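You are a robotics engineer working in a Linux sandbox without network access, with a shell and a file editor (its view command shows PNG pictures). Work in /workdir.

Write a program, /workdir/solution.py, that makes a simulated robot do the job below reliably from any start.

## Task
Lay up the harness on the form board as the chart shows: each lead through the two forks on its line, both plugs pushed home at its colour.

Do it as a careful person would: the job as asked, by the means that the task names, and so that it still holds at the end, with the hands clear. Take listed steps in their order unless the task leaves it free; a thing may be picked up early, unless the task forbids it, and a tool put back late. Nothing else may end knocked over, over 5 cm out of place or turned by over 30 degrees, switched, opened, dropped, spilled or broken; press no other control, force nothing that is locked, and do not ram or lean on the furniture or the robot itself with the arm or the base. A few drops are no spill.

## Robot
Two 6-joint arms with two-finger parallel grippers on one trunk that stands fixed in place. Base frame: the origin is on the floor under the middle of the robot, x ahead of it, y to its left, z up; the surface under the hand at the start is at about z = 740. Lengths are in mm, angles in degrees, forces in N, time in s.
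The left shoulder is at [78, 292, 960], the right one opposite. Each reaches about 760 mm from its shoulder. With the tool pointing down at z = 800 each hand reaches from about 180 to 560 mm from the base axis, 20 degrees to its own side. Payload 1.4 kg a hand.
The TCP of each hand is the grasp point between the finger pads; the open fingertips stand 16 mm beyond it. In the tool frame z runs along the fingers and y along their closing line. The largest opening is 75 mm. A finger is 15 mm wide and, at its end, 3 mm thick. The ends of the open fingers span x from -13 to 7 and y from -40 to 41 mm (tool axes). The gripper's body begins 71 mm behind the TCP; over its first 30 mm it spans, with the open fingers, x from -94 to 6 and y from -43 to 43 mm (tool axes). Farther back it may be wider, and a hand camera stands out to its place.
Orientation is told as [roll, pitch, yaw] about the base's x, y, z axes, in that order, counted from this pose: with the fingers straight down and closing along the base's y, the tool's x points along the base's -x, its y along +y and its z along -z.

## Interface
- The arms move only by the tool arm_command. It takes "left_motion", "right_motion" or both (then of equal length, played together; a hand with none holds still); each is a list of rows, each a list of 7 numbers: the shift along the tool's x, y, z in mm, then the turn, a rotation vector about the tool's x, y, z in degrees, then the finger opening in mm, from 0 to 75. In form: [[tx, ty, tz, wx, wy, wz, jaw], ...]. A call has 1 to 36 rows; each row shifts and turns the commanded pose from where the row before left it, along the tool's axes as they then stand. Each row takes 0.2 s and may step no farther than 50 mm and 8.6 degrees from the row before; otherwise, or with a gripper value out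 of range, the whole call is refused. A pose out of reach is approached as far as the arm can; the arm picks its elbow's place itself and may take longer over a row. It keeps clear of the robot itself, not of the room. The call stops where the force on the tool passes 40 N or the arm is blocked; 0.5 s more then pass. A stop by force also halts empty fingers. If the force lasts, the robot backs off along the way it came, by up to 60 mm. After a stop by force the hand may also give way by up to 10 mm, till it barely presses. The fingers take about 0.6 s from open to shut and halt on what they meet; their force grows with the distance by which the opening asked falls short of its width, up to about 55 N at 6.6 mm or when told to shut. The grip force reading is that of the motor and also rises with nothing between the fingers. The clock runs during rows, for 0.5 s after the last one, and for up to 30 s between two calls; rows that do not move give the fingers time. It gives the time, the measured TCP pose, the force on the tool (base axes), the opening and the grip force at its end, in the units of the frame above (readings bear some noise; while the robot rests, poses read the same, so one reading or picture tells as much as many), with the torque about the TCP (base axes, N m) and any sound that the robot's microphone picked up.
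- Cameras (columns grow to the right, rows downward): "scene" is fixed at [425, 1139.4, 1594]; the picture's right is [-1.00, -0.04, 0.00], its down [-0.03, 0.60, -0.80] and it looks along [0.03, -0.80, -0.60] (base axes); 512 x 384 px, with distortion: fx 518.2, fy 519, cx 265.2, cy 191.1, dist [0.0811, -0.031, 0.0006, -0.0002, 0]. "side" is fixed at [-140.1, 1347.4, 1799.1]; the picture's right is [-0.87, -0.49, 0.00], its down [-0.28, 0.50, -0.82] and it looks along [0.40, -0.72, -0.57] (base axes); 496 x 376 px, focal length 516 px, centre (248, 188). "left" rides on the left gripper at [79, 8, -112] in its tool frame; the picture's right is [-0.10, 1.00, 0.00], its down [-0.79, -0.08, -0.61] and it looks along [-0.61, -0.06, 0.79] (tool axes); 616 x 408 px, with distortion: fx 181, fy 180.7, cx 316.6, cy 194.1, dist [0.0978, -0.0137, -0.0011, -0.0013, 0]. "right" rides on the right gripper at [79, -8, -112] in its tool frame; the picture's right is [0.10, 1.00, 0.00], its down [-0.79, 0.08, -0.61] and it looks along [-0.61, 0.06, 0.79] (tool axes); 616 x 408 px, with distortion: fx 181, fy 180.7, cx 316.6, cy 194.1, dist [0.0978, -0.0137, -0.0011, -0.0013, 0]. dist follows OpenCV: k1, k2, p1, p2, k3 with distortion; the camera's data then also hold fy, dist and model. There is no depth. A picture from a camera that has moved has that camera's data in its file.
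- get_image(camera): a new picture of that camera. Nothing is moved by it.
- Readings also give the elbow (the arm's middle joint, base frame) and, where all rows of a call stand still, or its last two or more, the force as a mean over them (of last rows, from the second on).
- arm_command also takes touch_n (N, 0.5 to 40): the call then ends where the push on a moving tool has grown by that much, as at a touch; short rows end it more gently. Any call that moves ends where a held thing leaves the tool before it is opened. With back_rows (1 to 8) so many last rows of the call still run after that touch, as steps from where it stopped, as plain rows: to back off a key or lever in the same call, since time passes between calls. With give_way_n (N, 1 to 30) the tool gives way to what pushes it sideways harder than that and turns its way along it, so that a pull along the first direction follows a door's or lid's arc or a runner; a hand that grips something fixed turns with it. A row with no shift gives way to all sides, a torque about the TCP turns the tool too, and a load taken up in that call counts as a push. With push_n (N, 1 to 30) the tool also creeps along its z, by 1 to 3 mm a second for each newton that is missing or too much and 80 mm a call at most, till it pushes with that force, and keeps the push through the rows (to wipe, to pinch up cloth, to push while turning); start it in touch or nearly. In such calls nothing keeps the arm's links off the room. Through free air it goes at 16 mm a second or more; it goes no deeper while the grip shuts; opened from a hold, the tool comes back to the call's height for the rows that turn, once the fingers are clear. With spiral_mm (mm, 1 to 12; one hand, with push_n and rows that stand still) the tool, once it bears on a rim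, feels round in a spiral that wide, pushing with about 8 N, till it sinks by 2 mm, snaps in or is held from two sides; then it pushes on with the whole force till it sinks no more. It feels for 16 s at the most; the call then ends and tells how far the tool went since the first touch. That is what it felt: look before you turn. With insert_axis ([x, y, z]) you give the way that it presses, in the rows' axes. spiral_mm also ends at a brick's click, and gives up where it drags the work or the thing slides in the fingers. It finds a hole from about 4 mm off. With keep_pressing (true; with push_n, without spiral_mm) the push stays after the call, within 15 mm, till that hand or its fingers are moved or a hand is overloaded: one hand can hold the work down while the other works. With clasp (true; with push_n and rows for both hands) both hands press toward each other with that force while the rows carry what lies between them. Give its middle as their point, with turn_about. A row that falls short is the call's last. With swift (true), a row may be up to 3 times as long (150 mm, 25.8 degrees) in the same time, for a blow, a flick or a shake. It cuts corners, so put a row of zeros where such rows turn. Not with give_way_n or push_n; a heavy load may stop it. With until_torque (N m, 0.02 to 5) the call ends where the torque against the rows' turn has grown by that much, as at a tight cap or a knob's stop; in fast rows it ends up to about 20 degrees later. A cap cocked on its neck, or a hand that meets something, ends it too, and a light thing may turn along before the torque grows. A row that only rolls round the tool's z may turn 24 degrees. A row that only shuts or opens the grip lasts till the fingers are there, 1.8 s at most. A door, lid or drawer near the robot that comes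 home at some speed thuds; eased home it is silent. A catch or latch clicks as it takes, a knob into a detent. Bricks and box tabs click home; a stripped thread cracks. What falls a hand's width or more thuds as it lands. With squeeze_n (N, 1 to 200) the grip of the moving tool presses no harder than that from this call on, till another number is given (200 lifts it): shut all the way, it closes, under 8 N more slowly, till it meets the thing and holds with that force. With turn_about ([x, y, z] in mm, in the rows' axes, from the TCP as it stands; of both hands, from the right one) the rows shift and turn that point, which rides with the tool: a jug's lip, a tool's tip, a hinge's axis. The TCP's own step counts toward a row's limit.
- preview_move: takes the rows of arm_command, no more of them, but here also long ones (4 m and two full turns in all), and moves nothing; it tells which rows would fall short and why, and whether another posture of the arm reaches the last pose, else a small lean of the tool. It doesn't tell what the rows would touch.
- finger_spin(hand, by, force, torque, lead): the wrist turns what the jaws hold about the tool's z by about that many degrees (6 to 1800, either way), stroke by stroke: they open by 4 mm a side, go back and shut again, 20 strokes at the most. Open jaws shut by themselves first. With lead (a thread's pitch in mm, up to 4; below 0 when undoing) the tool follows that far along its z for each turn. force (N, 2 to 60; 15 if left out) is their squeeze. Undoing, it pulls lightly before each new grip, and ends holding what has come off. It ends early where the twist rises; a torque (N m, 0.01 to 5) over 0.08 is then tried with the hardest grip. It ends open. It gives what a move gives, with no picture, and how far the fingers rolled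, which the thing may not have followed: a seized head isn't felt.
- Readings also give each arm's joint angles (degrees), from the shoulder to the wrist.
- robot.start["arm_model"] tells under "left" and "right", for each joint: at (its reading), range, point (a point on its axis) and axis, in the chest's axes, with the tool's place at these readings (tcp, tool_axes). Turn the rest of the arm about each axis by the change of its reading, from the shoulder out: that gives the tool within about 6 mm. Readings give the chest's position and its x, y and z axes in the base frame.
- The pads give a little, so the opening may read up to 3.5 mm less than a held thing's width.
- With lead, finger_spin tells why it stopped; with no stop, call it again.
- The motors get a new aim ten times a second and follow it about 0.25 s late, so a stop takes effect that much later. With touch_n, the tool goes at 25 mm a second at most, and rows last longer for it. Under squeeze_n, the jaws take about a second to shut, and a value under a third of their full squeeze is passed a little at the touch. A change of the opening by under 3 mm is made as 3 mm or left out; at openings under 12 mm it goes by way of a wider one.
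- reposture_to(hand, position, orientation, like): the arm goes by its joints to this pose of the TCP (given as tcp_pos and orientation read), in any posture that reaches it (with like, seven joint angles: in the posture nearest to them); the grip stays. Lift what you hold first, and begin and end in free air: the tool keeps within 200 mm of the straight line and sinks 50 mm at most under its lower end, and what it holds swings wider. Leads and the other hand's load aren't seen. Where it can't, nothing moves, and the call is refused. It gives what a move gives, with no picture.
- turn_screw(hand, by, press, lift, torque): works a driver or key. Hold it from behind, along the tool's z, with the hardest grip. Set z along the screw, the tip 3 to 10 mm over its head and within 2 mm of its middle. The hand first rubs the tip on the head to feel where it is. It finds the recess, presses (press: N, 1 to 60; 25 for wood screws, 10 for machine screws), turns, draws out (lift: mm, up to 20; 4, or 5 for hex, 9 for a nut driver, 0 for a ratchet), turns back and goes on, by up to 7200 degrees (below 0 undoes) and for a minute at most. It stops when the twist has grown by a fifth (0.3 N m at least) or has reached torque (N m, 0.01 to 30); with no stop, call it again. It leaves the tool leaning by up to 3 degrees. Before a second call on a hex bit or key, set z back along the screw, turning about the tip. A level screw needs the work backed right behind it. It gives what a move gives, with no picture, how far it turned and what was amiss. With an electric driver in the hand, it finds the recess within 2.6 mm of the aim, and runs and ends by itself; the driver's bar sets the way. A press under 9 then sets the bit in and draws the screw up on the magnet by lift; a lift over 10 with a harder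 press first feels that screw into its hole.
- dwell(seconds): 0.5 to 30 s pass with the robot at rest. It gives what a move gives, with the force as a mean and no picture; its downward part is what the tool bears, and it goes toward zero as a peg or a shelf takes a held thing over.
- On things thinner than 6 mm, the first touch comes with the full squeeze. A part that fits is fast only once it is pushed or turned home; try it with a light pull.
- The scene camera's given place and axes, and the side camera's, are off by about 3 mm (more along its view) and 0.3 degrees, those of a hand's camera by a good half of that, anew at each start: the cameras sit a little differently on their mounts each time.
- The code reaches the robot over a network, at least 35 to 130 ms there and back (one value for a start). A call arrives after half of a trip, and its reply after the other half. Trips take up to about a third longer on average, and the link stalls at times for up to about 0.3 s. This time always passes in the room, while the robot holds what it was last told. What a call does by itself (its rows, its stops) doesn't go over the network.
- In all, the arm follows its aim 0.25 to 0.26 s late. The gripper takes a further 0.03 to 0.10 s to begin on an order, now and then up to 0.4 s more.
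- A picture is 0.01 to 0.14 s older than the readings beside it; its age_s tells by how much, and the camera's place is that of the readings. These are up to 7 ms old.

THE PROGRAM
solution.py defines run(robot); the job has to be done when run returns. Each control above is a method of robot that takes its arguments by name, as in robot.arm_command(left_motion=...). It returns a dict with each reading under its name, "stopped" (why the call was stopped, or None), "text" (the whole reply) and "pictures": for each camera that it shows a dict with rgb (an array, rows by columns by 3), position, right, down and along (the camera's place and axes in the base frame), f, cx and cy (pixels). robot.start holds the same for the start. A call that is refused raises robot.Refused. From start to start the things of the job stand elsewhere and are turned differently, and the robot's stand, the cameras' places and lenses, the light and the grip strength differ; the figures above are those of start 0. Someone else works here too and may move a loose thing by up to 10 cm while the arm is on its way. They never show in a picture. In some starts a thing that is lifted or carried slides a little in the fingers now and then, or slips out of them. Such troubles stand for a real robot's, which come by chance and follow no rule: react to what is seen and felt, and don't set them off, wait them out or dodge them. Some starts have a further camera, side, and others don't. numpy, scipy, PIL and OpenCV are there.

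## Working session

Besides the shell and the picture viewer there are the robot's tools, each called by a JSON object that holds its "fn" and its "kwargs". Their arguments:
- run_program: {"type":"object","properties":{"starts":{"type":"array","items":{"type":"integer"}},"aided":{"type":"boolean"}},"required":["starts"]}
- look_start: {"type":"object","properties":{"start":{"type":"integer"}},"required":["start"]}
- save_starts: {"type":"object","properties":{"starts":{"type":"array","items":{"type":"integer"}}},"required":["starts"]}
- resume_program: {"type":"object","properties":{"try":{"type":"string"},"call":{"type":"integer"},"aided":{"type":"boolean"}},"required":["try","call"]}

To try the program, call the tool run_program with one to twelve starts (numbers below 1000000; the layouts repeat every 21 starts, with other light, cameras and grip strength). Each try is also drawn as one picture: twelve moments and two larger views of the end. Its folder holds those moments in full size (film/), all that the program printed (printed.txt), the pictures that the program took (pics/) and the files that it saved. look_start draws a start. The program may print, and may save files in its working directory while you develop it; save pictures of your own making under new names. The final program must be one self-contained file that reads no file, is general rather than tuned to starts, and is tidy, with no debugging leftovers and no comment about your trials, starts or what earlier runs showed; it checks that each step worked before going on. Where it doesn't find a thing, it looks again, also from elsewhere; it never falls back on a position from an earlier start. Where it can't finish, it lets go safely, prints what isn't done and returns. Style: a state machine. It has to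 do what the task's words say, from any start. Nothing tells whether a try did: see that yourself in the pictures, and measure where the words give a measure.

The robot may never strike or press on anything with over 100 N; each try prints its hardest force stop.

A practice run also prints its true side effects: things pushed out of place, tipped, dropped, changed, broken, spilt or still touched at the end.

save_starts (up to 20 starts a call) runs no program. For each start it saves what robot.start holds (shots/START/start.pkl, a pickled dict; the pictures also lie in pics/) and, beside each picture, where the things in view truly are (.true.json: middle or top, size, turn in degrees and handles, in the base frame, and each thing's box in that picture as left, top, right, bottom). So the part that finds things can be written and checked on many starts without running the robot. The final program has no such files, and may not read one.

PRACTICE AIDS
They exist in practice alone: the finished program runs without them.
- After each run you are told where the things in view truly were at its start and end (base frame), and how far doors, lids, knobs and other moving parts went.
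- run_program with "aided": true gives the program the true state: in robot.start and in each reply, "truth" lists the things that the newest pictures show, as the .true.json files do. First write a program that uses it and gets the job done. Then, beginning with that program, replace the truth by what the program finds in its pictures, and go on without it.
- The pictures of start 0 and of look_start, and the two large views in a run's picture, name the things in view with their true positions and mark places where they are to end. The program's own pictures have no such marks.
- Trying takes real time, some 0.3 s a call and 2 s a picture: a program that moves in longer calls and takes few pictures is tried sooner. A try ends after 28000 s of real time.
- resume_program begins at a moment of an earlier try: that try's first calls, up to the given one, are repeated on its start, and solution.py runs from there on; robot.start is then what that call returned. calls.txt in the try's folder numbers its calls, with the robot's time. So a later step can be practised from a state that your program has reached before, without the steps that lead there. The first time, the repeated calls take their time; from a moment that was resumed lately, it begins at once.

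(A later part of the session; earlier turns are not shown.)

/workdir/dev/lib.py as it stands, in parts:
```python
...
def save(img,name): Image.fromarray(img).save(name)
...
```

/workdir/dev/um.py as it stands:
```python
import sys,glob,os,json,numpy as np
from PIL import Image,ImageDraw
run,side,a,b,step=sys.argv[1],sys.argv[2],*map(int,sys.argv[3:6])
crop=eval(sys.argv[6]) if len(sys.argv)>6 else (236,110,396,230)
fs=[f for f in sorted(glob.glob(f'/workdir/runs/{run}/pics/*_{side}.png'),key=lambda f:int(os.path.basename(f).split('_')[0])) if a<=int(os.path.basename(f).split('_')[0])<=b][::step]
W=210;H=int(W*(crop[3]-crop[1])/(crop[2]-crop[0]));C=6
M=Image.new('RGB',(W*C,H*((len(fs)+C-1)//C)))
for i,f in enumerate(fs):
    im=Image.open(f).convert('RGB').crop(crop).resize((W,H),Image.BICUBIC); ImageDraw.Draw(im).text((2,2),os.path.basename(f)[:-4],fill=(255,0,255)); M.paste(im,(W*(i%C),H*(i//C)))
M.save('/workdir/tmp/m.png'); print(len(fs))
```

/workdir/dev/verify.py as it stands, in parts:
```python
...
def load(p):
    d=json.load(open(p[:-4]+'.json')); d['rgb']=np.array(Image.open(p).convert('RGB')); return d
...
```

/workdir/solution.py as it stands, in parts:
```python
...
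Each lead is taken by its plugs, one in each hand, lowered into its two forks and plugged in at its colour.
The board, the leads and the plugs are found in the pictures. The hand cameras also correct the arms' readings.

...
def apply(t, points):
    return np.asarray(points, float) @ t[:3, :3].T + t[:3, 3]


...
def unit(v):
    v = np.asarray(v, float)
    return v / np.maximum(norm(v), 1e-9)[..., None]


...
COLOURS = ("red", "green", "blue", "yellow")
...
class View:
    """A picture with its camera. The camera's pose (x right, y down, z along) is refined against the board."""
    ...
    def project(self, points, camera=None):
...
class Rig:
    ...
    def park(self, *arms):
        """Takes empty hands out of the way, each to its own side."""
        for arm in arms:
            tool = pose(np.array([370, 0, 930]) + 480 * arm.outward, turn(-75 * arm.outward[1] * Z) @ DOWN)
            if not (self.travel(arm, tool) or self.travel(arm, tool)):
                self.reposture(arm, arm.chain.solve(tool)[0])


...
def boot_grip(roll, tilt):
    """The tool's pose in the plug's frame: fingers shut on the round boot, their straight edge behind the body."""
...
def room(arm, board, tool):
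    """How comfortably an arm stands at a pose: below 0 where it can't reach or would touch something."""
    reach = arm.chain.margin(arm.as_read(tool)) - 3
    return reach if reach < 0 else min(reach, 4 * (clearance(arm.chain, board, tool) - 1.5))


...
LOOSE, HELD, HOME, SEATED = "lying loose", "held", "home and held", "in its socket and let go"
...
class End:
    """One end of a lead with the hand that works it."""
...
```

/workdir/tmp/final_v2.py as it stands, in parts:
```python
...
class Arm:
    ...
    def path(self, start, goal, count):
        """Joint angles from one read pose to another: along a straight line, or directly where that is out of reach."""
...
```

View /workdir/tmp/va.png

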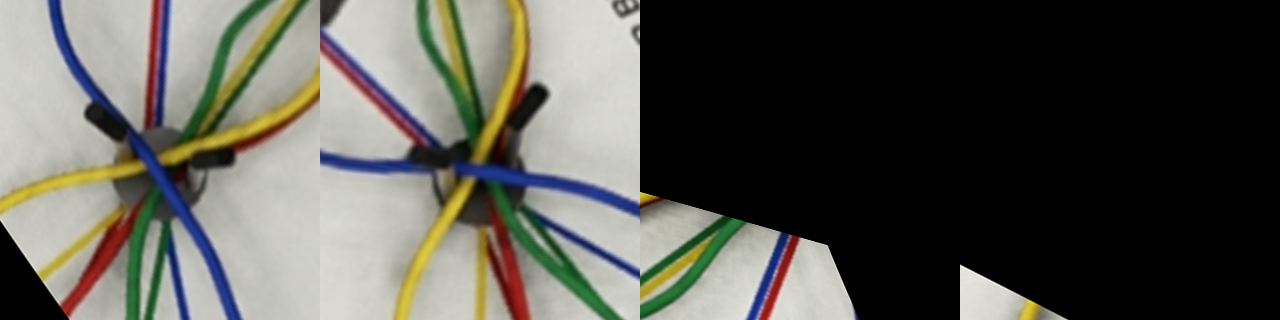

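```bash
cd /workdir; python3 - <<'E'
from PIL import Image,ImageDraw
R='runs/056_start106/pics/'
names=['521_right','542_right','589_left','591_left','661_right','685_right','714_left','716_left','985_right','1004_right','1034_left','1036_left']
M=Image.new('RGB',(4*400,3*265))
for i,n in enumerate(names):
    im=Image.open(R+n+'.png').convert('RGB').resize((400,265),Image.LANCZOS); ImageDraw.Draw(im).text((2,2),n,fill=(255,0,255)); M.paste(im,(400*(i%4),265*(i//4)))
M.save('tmp/m.png')
E
sed -n 490,515p runs/056_start106/calls.txt | tr '\n' ';'
```

```text
490 698.0 s arm_command;491 699.5 s arm_command;492 699.5 s get_image;493 700.5 s reposture_to;494 704.1 s arm_command;495 704.2 s get_image;496 705.4 s arm_command;497 705.5 s get_image;498 706.9 s arm_command;499 707.0 s get_image;500 711.4 s arm_command;501 711.5 s get_image;502 714.6 s arm_command;503 714.8 s get_image;504 718.2 s arm_command;505 718.3 s get_image;506 721.6 s arm_command;507 721.8 s get_image;508 725.3 s arm_command;509 725.5 s get_image;510 728.0 s arm_command;511 728.1 s get_image;512 731.3 s arm_command;513 731.4 s get_image;514 731.7 s get_image;515 734.0 s arm_command;
```

View /workdir/tmp/m.png

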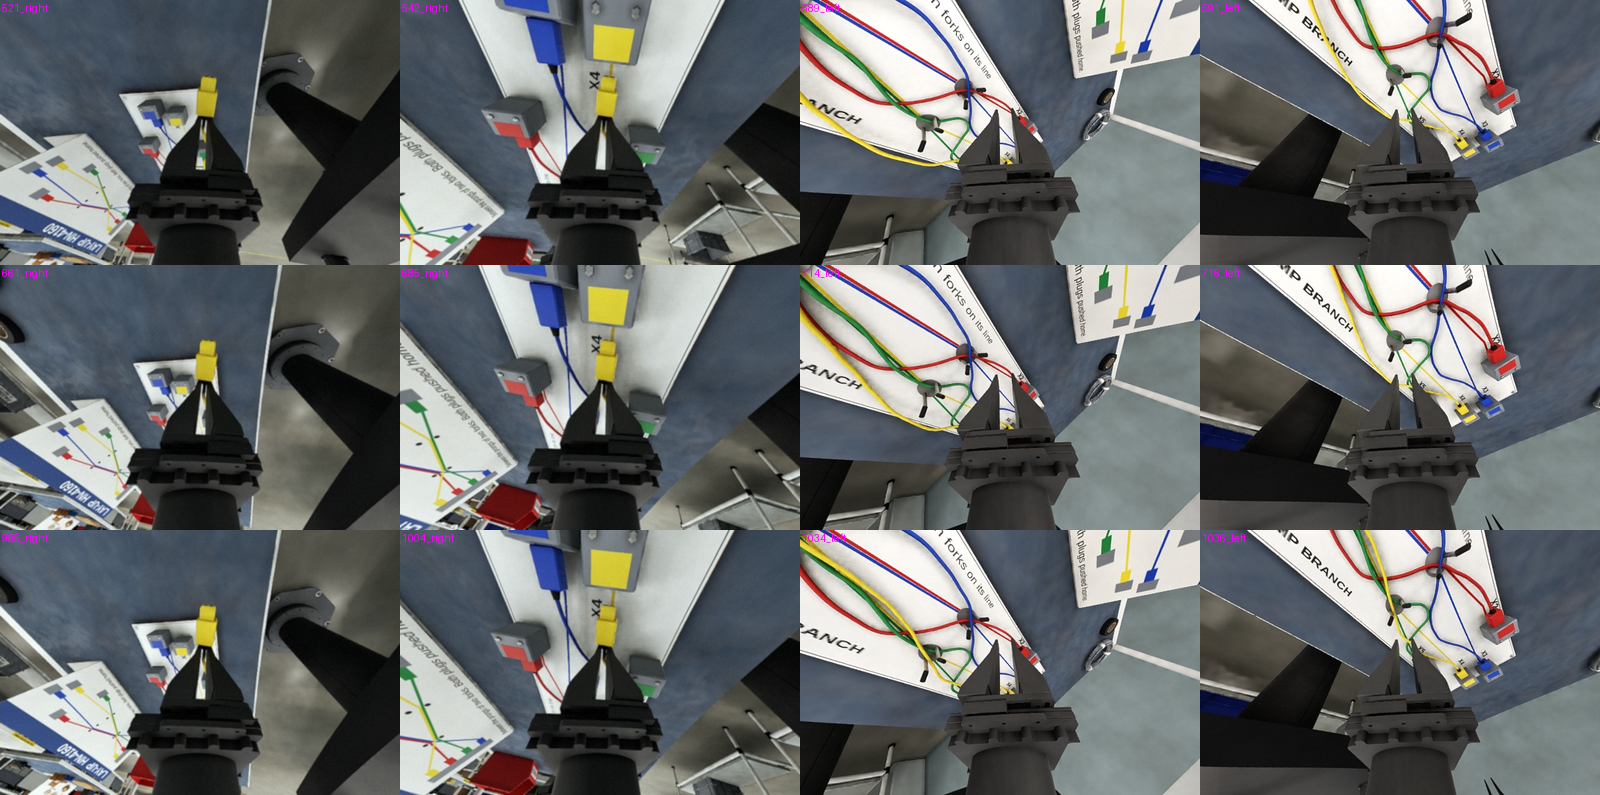

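```bash
cd /workdir; cat > dev/e35.py <<'E'


class Test(Job):
    shots=[]; layings=0; MAX=1
    def snap(self,tag):
        row=[]
        for name in self.rig.fixed:
            pic=self.rig.robot.get_image(camera=name)['pictures'][name]; v=View(pic); v.camera=self.rig.fixed[name]
            c=apply(self.rig.board,(-20,-20,20)); f=unit(c-v.camera[:3,3]); r=unit(np.cross(f,Z)); u=np.cross(r,f)
            P=c+np.linspace(-150,150,260)[None,:,None]*r-np.linspace(-230,230,400)[:,None,None]*u
            im=cv2.remap(np.asarray(pic['rgb']),v.project(P).astype(np.float32),None,cv2.INTER_CUBIC)
            cv2.putText(im,tag,(2,12),0,0.45,(255,0,255)); row.append(im)
        self.shots.append(np.vstack(row))
        cv2.imwrite('stages.png',np.hstack(self.shots)[...,::-1])
    def survey(self):
        self.leads={c:[End(self.rig,c,i) for i in (0,1)] for c in COLOURS}; self.waiting=[]
        self.colour='yellow'; self.ends=self.leads['yellow']
        for e in self.ends:
            e.state=SEATED
            e.grip=next(boot_grip(r,0) for r in sorted(range(-60,61,5),key=abs) if all(room(e.arm,self.rig.board,s@boot_grip(r,0))>6 for s in e.stops))
        self.rig.park(*self.rig.arms)
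        return self.take_stock
    def carry(self,*stages,stride):
        if self.watching:
            for i,s in enumerate(stages):
                super().carry(s,stride=stride); self.count+=1
                if self.count in self.wanted: self.snap(str(self.count))
        else: super().carry(*stages,stride=stride)
    watching=False; count=0; wanted=(3,4,5,7,8,10,11,12)
    def lay(self):
        self.watching,self.count=True,0; self.layings+=1
        return super().lay()
    def release(self):
        self.watching=False; return super().release()
    def inspect_forks(self):
        nxt=super().inspect_forks(); print('laying',self.layings,nxt.__name__); self.steps=0
        return nxt if self.layings<self.MAX else self.finish

def run(robot):
    for c in ('scene','side'): robot.start['pictures'].update(robot.get_image(camera=c)['pictures'])
    Test(robot).run()
E
(cat tmp/final_v2.py; cat dev/e35.py) > solution.py; python3 -m py_compile solution.py
```

```text
(no output)
```

{"fn": "resume_program", "kwargs": {"try": "056_start106", "call": 510}}

```text
start 106: the program ran to its end; ended at 840 s after 80 calls; force stops 0; side effects: none; picture: runs/057_start106/film.png
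truly, at the start (base frame, mm): red lead middle [360.0, 209.0, 743.0]; red plug middle [366.0, 454.0, 747.0], turned -1.0 degrees; red plug middle [354.0, -36.0, 747.0], turned 179.0 degrees; blue lead middle [660.0, -74.0, 743.0]; blue plug middle [661.0, 233.0, 747.0], turned 0.0 degrees; blue plug middle [658.0, -381.0, 747.0], turned 180.0 degrees; yellow lead middle [749.0, 187.0, 743.0]; yellow plug middle [784.0, 482.0, 747.0], turned -7.0 degrees; yellow plug middle [713.0, -108.0, 747.0], turned 173.0 degrees; green lead middle [393.0, -187.0, 743.0]; green plug middle [384.0, 48.0, 747.0], turned 2.0 degrees; green plug middle [402.0, -423.0, 747.0], turned -178.0 degrees
truly, at the end (base frame, mm): red lead middle [542.0, 94.0, 760.0]; red plug middle [550.0, 307.0, 772.0], turned -5.0 degrees; red plug middle [608.0, -108.0, 772.0], turned -179.0 degrees; blue lead middle [537.0, 52.0, 762.0]; blue plug middle [464.0, 308.0, 772.0], turned 0.0 degrees; blue plug middle [557.0, -218.0, 772.0], turned -178.0 degrees; yellow lead middle [493.0, 58.0, 764.0]; yellow plug middle [616.0, 249.0, 759.0], turned -4.0 degrees; yellow plug middle [511.0, -186.0, 762.0], turned -179.0 degrees; green lead middle [504.0, 90.0, 762.0]; green plug middle [508.0, 308.0, 772.0], turned 0.0 degrees; green plug middle [452.0, -87.0, 772.0], turned 179.0 degrees
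Not done: the red lead.
Not done: the green lead.
Not done: the blue lead.
Not done: the yellow lead.
```

```bash
cd /workdir; cp tmp/final_v2.py solution.py; ls runs/057_start106 runs/057_start106/pics | tr '\n' ' '; tail -n 82 runs/057_start106/calls.txt | awk '{printf "%s:%s:%s ", $1,$2,substr($4,1,1)}'
```

```text
runs/057_start106: calls.txt film film.png pics printed.txt solution.py  runs/057_start106/pics: 563_scene.json 563_scene.png 564_side.json 564_side.png 568_left.json 568_left.png 569_right.json 569_right.png 571_left.json 571_left.png 572_right.json 572_right.png 574_left.json 574_left.png 575_right.json 575_right.png 577_left.json 577_left.png 578_right.json 578_right.png 580_left.json 580_left.png 581_right.json 581_right.png 585_left.json 585_left.png 587_left.json 587_left.png 593_left.json 593_left.png 594_left.json 594_left.png 596_left.json 596_left.png 598_left.json 598_left.png 600_left.json 600_left.png 602_left.json 602_left.png 604_left.json 604_left.png 606_right.json 606_right.png 608_right.json 608_right.png 613_right.json 613_right.png 617_right.json 617_right.png 625_right.json 625_right.png 629_right.json 629_right.png 636_right.json 636_right.png 509:725.5:g 510:728.0:a 511:728.1:g 512:728.2:g 513:731.2:r 514:732.0:r 515:736.1:a 516:736.2:g 517:736.4:g 518:737.9:a 519:738.0:g 520:738.3:g 521:739.8:a 522:739.9:g 523:740.1:g 524:741.6:a 525:741.7:g 526:741.9:g 527:743.6:a 528:743.7:g 529:743.9:g 530:750.1:a 531:754.8:a 532:757.8:a 533:757.9:g 534:759.7:a 535:759.8:g 536:761.6:a 537:763.4:a 538:764.8:a 539:766.5:a 540:766.6:g 541:766.8:g 542:768.8:a 543:768.9:g 544:772.1:a 545:772.2:g 546:775.3:a 547:775.5:g 548:778.6:a 549:778.7:g 550:781.9:a 551:782.0:g 552:785.3:a 553:785.4:g 554:787.5:a 555:787.6:g 556:789.5:a 557:791.3:a 558:792.7:a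 559:794.3:a 560:794.4:g 561:796.2:a 562:798.2:a 563:799.4:a 564:799.5:g 565:801.4:a 566:802.4:a 567:803.8:a 568:805.7:a 569:807.3:a 570:808.9:a 571:809.0:g 572:810.8:a 573:812.8:a 574:814.0:a 575:814.1:g 576:816.0:a 577:817.0:a 578:818.4:a 579:820.2:a 580:821.9:a 581:823.5:a 582:823.6:g 583:825.4:a 584:827.4:a 585:828.8:a 586:830.8:a 587:834.3:a 588:837.5:a 589:838.7:a 590:840.0:a 
```

```bash
cd /workdir; python3 - <<'E'
from PIL import Image,ImageDraw
R='runs/057_start106/pics/'
names=['593_left','604_left','606_right','608_right','613_right','617_right','625_right','636_right']
M=Image.new('RGB',(4*360,2*300))
for i,n in enumerate(names):
    im=Image.open(R+n+'.png').convert('RGB').crop((196,40,436,240)).resize((360,300),Image.BICUBIC); ImageDraw.Draw(im).text((2,2),n,fill=(255,0,255)); M.paste(im,(360*(i%4),300*(i//4)))
M.save('tmp/m.png')
E
```

```text
(no output)
```

View /workdir/tmp/m.png

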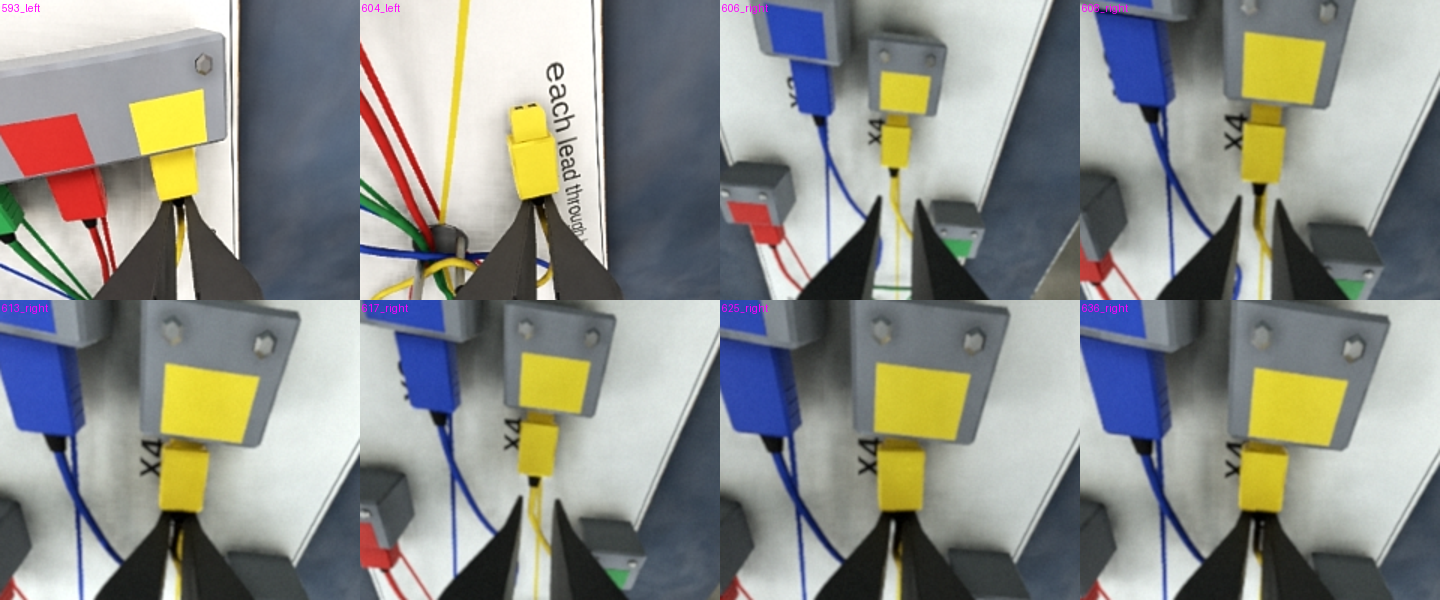

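```bash
cd /workdir; cat > dev/e36.py <<'E'


class Test(Job):
    shots=[]; layings=0; MAX=2
    watching=False; count=0; wanted=(3,4,5,7,8,10,11,12)
    def snap(self,tag):
        row=[]
        for name in self.rig.fixed:
            rep=self.rig.robot.get_image(camera=name); pic=rep['pictures'][name]; v=View(pic); v.camera=self.rig.fixed[name]
            c=apply(self.rig.board,(-20,-20,20)); f=unit(c-v.camera[:3,3]); r=unit(np.cross(f,Z)); u=np.cross(r,f)
            P=c+np.linspace(-130,130,220)[None,:,None]*r-np.linspace(-200,200,340)[:,None,None]*u
            im=cv2.remap(np.asarray(pic['rgb']),v.project(P).astype(np.float32),None,cv2.INTER_CUBIC)
            cv2.putText(im,tag,(2,12),0,0.45,(255,0,255)); row.append(im)
        self.shots.append(np.vstack(row))
        cv2.imwrite(f'stages{self.layings}.png',np.hstack(self.shots)[...,::-1])
    def carry(self,*stages,stride):
        if self.watching and self.count in (2,5,10):
            for s in stages:
                super().carry(s,stride=stride); self.count+=1
                if self.count in self.wanted: self.snap(str(self.count))
        else:
            super().carry(*stages,stride=stride); self.count+=len(stages)
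            if self.watching and self.count in self.wanted: self.snap(str(self.count))
    def lay(self):
        if self.colour=='yellow':
            self.watching,self.count,self.shots=True,0,[]; self.layings+=1
        return super().lay()
    def release(self):
        self.watching=False; return super().release()
    def inspect_forks(self):
        nxt=super().inspect_forks()
        if self.colour!='yellow': return nxt
        print('laying',self.layings,nxt.__name__)
        return nxt if self.layings<self.MAX and nxt==self.take_stock else self.finish

def run(robot):
    Test(robot).run()
E
(cat tmp/final_v2.py; cat dev/e36.py) > solution.py; python3 -m py_compile solution.py
```

```text
(no output)
```

{"fn": "run_program", "kwargs": {"starts": [106,85], "aided": true}}

```text
start 106: the program ran to its end; ended at 677 s after 477 calls; force stops 0; side effects: none; picture: runs/058_start106/film.png
truly, at the start (base frame, mm): red lead middle [360.0, 209.0, 743.0]; red plug middle [366.0, 454.0, 747.0], turned -1.0 degrees; red plug middle [354.0, -36.0, 747.0], turned 179.0 degrees; blue lead middle [660.0, -74.0, 743.0]; blue plug middle [661.0, 233.0, 747.0], turned 0.0 degrees; blue plug middle [658.0, -381.0, 747.0], turned 180.0 degrees; yellow lead middle [749.0, 187.0, 743.0]; yellow plug middle [784.0, 482.0, 747.0], turned -7.0 degrees; yellow plug middle [713.0, -108.0, 747.0], turned 173.0 degrees; green lead middle [393.0, -187.0, 743.0]; green plug middle [384.0, 48.0, 747.0], turned 2.0 degrees; green plug middle [402.0, -423.0, 747.0], turned -178.0 degrees
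truly, at the end (base frame, mm): red lead middle [543.0, 95.0, 760.0]; red plug middle [552.0, 308.0, 772.0], turned 0.0 degrees; red plug middle [607.0, -107.0, 773.0], turned -178.0 degrees; blue lead middle [538.0, 53.0, 762.0]; blue plug middle [464.0, 308.0, 772.0], turned 0.0 degrees; blue plug middle [557.0, -218.0, 773.0], turned -178.0 degrees; yellow lead middle [515.0, 38.0, 765.0]; yellow plug middle [596.0, 308.0, 772.0], turned -1.0 degrees; yellow plug middle [504.0, -198.0, 773.0], turned 180.0 degrees; green lead middle [504.0, 90.0, 762.0]; green plug middle [508.0, 308.0, 772.0], turned 0.0 degrees; green plug middle [452.0, -88.0, 772.0], turned 179.0 degrees
laying 1 next_lead

start 85: the program ran to its end; ended at 732 s after 549 calls; force stops 1, the hardest at 40 N; side effects: none; picture: runs/058_start85/film.png
truly, at the start (base frame, mm): red lead middle [360.0, 209.0, 743.0]; red plug middle [366.0, 454.0, 747.0], turned -1.0 degrees; red plug middle [354.0, -36.0, 747.0], turned 179.0 degrees; blue lead middle [660.0, -74.0, 743.0]; blue plug middle [661.0, 233.0, 747.0], turned 0.0 degrees; blue plug middle [658.0, -381.0, 747.0], turned 180.0 degrees; yellow lead middle [749.0, 187.0, 743.0]; yellow plug middle [784.0, 482.0, 747.0], turned -7.0 degrees; yellow plug middle [713.0, -108.0, 747.0], turned 173.0 degrees; green lead middle [393.0, -187.0, 743.0]; green plug middle [384.0, 48.0, 747.0], turned 2.0 degrees; green plug middle [402.0, -423.0, 747.0], turned -178.0 degrees
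truly, at the end (base frame, mm): red lead middle [543.0, 96.0, 760.0]; red plug middle [552.0, 308.0, 772.0], turned 0.0 degrees; red plug middle [608.0, -107.0, 773.0], turned -179.0 degrees; blue lead middle [538.0, 54.0, 762.0]; blue plug middle [464.0, 308.0, 772.0], turned 0.0 degrees; blue plug middle [557.0, -217.0, 773.0], turned -178.0 degrees; yellow lead middle [512.0, 70.0, 765.0]; yellow plug middle [596.0, 308.0, 771.0], turned 0.0 degrees; yellow plug middle [504.0, -198.0, 773.0], turned 180.0 degrees; green lead middle [504.0, 90.0, 762.0]; green plug middle [508.0, 308.0, 772.0], turned 0.0 degrees; green plug middle [452.0, -88.0, 772.0], turned 180.0 degrees
laying 1 next_lead
```

```bash
cd /workdir; cp tmp/final_v2.py solution.py; python3 - <<'E'
from PIL import Image
a=Image.open('runs/058_start106/stages1.png'); print(a.size)
a.save('tmp/m.png')
E
```

```text
(1760, 680)
```

View /workdir/tmp/m.png

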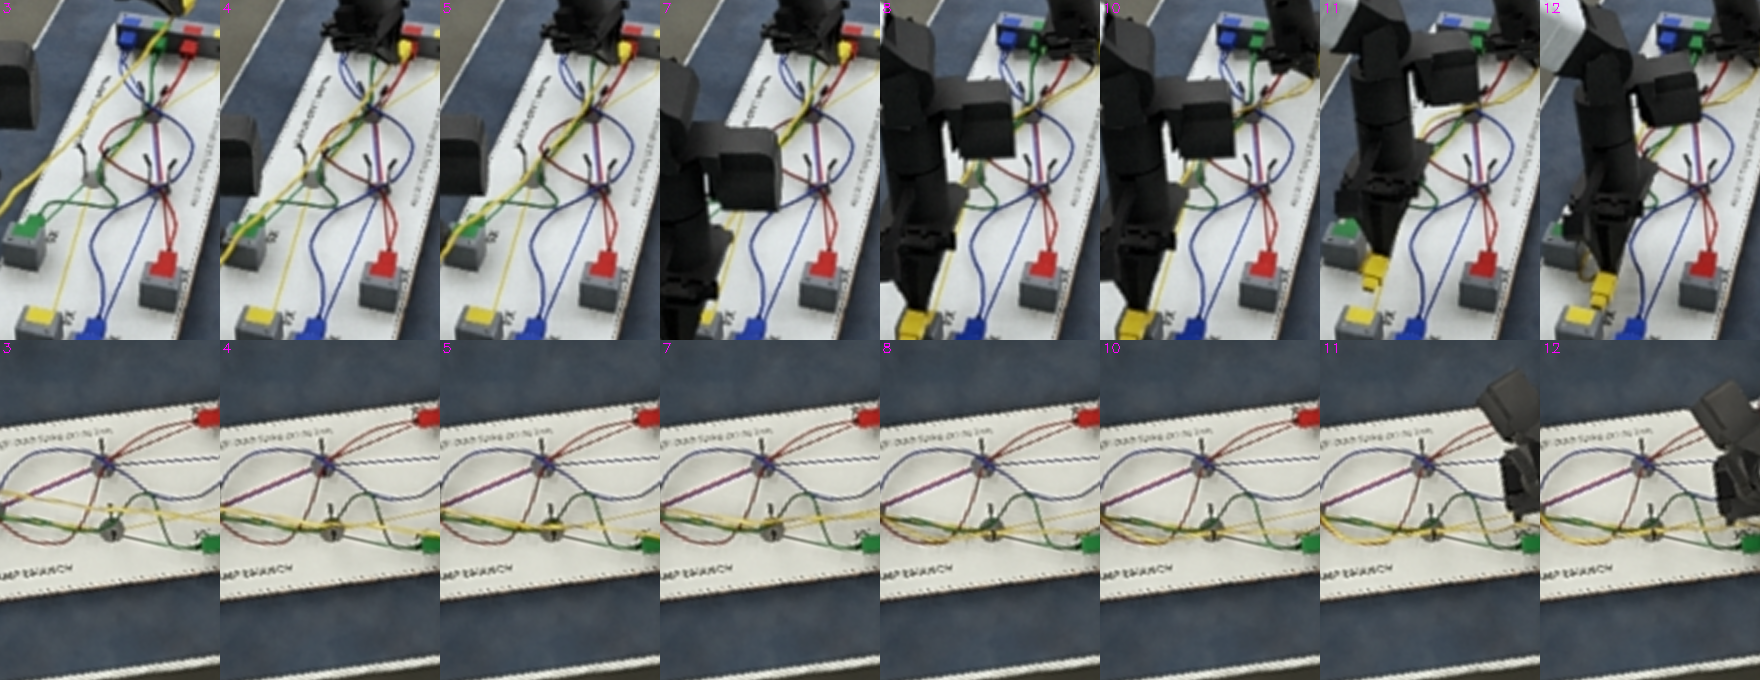

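```bash
cd /workdir; cat > dev/slips.py <<'E'
import sys,glob,os,json
exec(open('/workdir/tmp/final_v2.py').read())
from PIL import Image,ImageDraw
hits=[]
for run in sorted(glob.glob('/workdir/runs/05[56]_*')):
    for side in ('left','right'):
        fs=sorted(glob.glob(f'{run}/pics/*_{side}.png'),key=lambda f:int(os.path.basename(f).split('_')[0]))
        rows=[]
        for f in fs:
            a=np.asarray(Image.open(f).convert('RGB')).astype(float); d=json.load(open(f[:-4]+'.json'))
            rows.append((f,a[int(d['cy'])-75:int(d['cy'])+25,int(d['cx'])-50:int(d['cx'])+50]))
        # held: strong colour just beyond the tips with dark fingers close together
        st=[]
        for f,c in rows:
            dark=(c.max(2)<75)&(np.ptp(c,axis=2)<16)
            shut=dark[62:80,38:62].mean()
            sat=((np.ptp(c,axis=2)/(c.max(2)+15))>0.55)[15:50,35:65].mean()
            st.append((shut,sat))
        for (f,c),(shut,sat) in zip(rows,st):
            if shut>0.45 and sat<0.2: hits.append((f,shut,sat))
print(len(hits))
W=130;C=12
M=Image.new('RGB',(W*C,W*((min(len(hits),72)+C-1)//C or 1)))
for i,(f,s,t) in enumerate(hits[:72]):
    im=Image.open(f).convert('RGB').crop((246,90,386,230)).resize((W,W)); ImageDraw.Draw(im).text((2,2),f.split('start')[1].split('/')[0]+' '+os.path.basename(f)[:-4],fill=(255,0,255)); M.paste(im,(W*(i%C),W*(i//C)))
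M.save('/workdir/tmp/m.png')
E
python3 dev/slips.py; python3 dev/um.py 056_start100 right 117 200 2 >/dev/null && cp tmp/m.png tmp/m2.png; python3 dev/slips.py >/dev/null
```

```text
125
```

View /workdir/tmp/m.png

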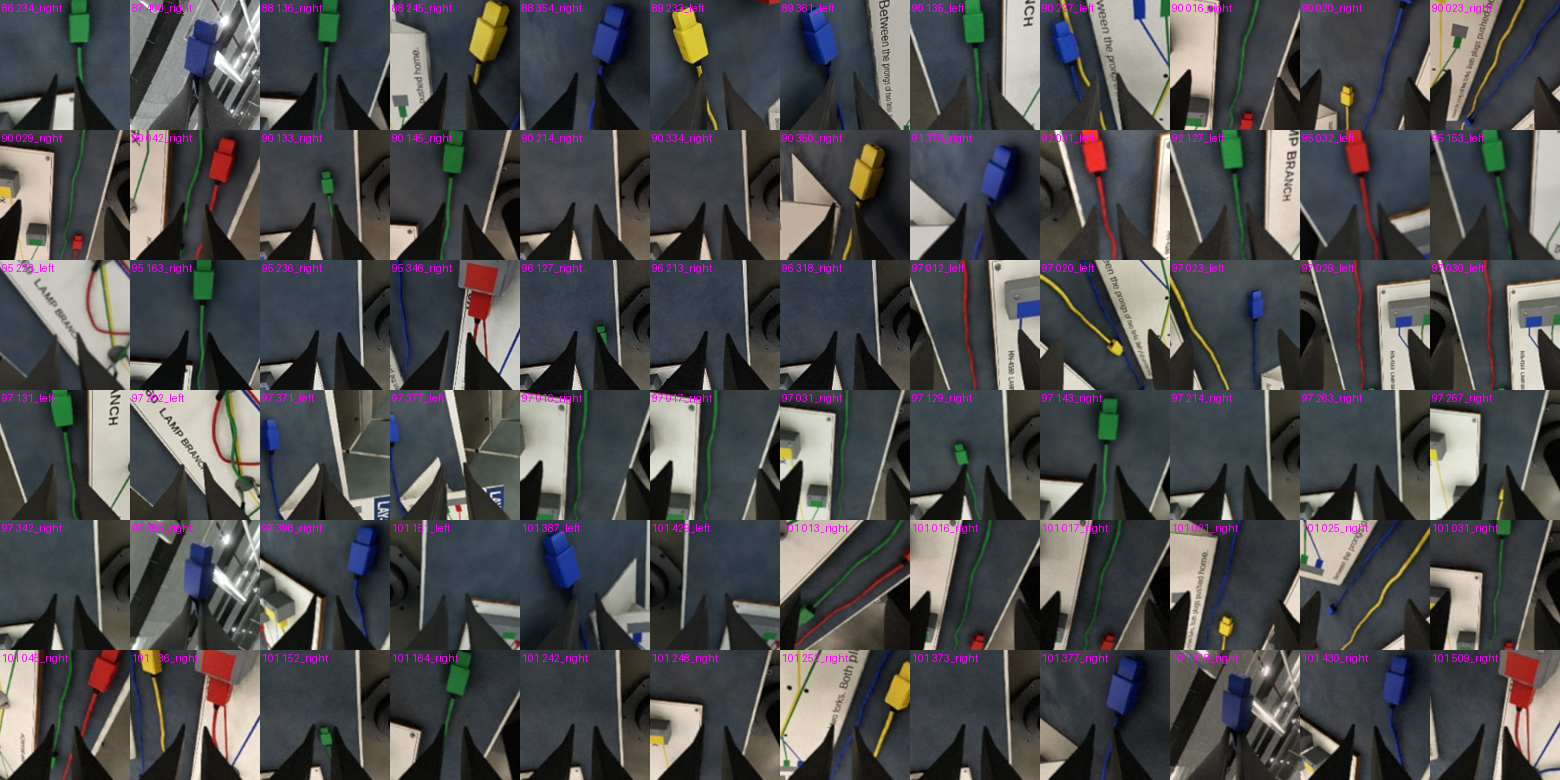

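View /workdir/tmp/m2.png

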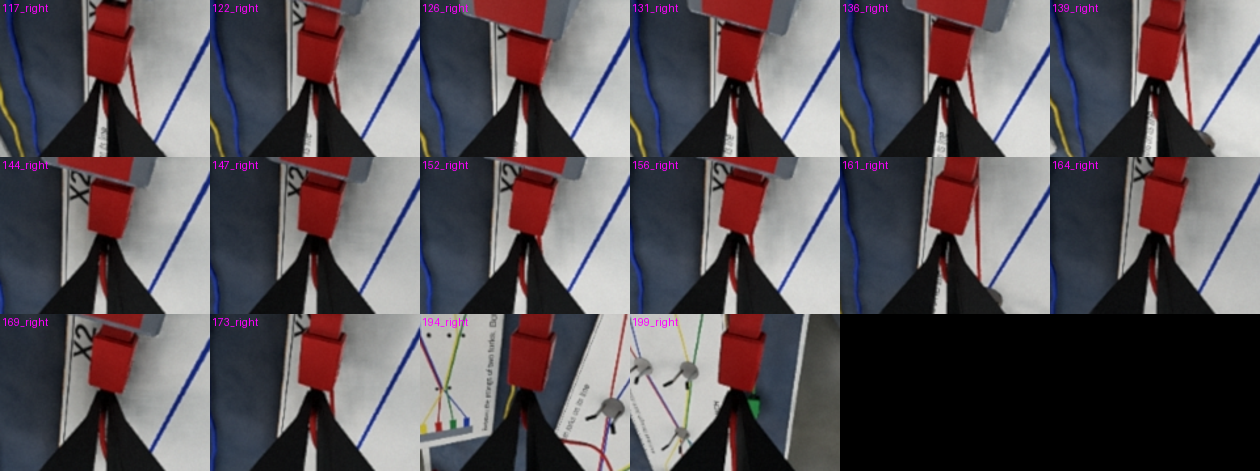

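```bash
cd /workdir; cat > dev/slips2.py <<'E'
import glob,os,numpy as np
from PIL import Image,ImageDraw
num=lambda f:int(os.path.basename(f).split('_')[0])
items=[]
for run in sorted(glob.glob('/workdir/runs/05[56]_*'),key=lambda r:int(r.split('start')[1])):
    fs=sorted(glob.glob(f'{run}/pics/*.png'),key=num); k=[os.path.basename(f).split('_')[1][0] for f in fs]
    for i in range(8,len(fs)):
        if k[i]=='s' and k[i-1]!='s':
            if ''.join(k[i-4:i])=='llll' and 'r' in k[i-6:i-4] or num(fs[i])<36 or 's' in k[i-3:i-1]: continue
            items.append(fs[i-3:i])
print(len(items))
W=104;C=5
M=Image.new('RGB',((3*W+8)*C,W*((len(items)+C-1)//C)),'white')
for i,fs in enumerate(items):
    for j,f in enumerate(fs):
        im=Image.open(f).convert('RGB').crop((236,70,396,230)).resize((W,W),Image.LANCZOS); ImageDraw.Draw(im).text((2,2),f.split('start')[1].split('/')[0]+' '+os.path.basename(f)[:5],fill=(255,0,255)); M.paste(im,((3*W+8)*(i%C)+W*j,W*(i//C)))
M.save('/workdir/tmp/m.png')
E
python3 dev/slips2.py
```

```text
21
```

View /workdir/tmp/m.png

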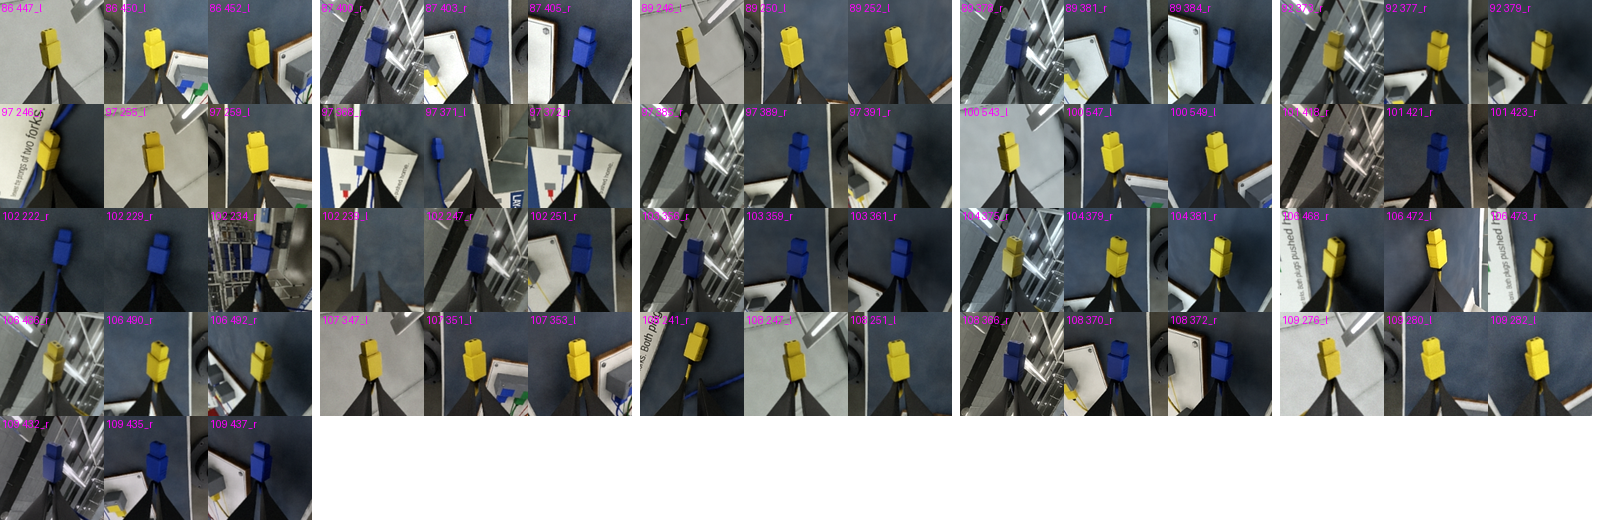

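```bash
cd /workdir; python3 - <<'E'
import glob,os,json
from PIL import Image,ImageDraw
num=lambda f:int(os.path.basename(f).split('_')[0])
M=Image.new('RGB',(5*300,2*260))
for j,(run,a,b) in enumerate((('055_start97',343,377),('056_start106',436,479))):
    fs=[f for f in sorted(glob.glob(f'runs/{run}/pics/*_left.png'),key=num) if a<=num(f)<=b][-5:]
    for i,f in enumerate(fs):
        z=json.load(open(f[:-4]+'.json'))['position'][2]
        im=Image.open(f).convert('RGB').crop((196,30,436,238)).resize((300,260),Image.LANCZOS); ImageDraw.Draw(im).text((2,2),f'{run} {num(f)} camera z {z:.0f}',fill=(255,0,255)); M.paste(im,(300*i,260*j))
M.save('tmp/m.png')
E
cmp solution.py tmp/final_v2.py && cmp solution.py runs/056_start126/solution.py && cmp solution.py runs/055_start86/solution.py && echo "solution.py is the tested file"; grep -n -E 'open\(|pickle|truth|imwrite|trace|start [0-9]' solution.py | grep -v MORPH | head
```

```text
solution.py is the tested file
```

View /workdir/tmp/m.png

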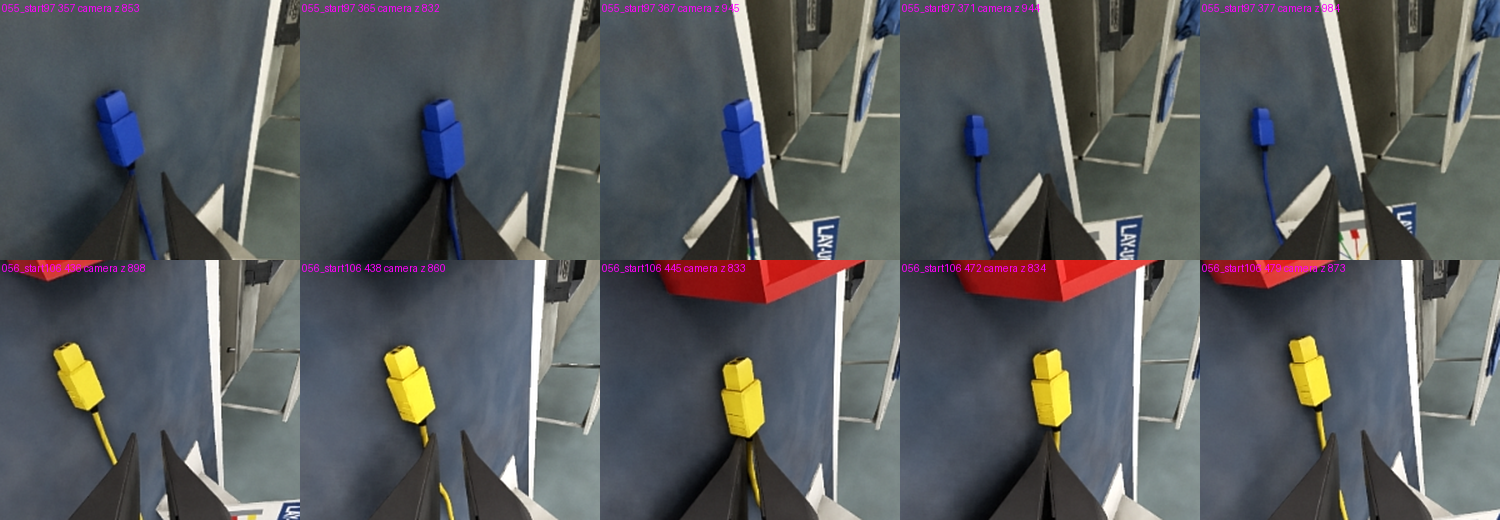

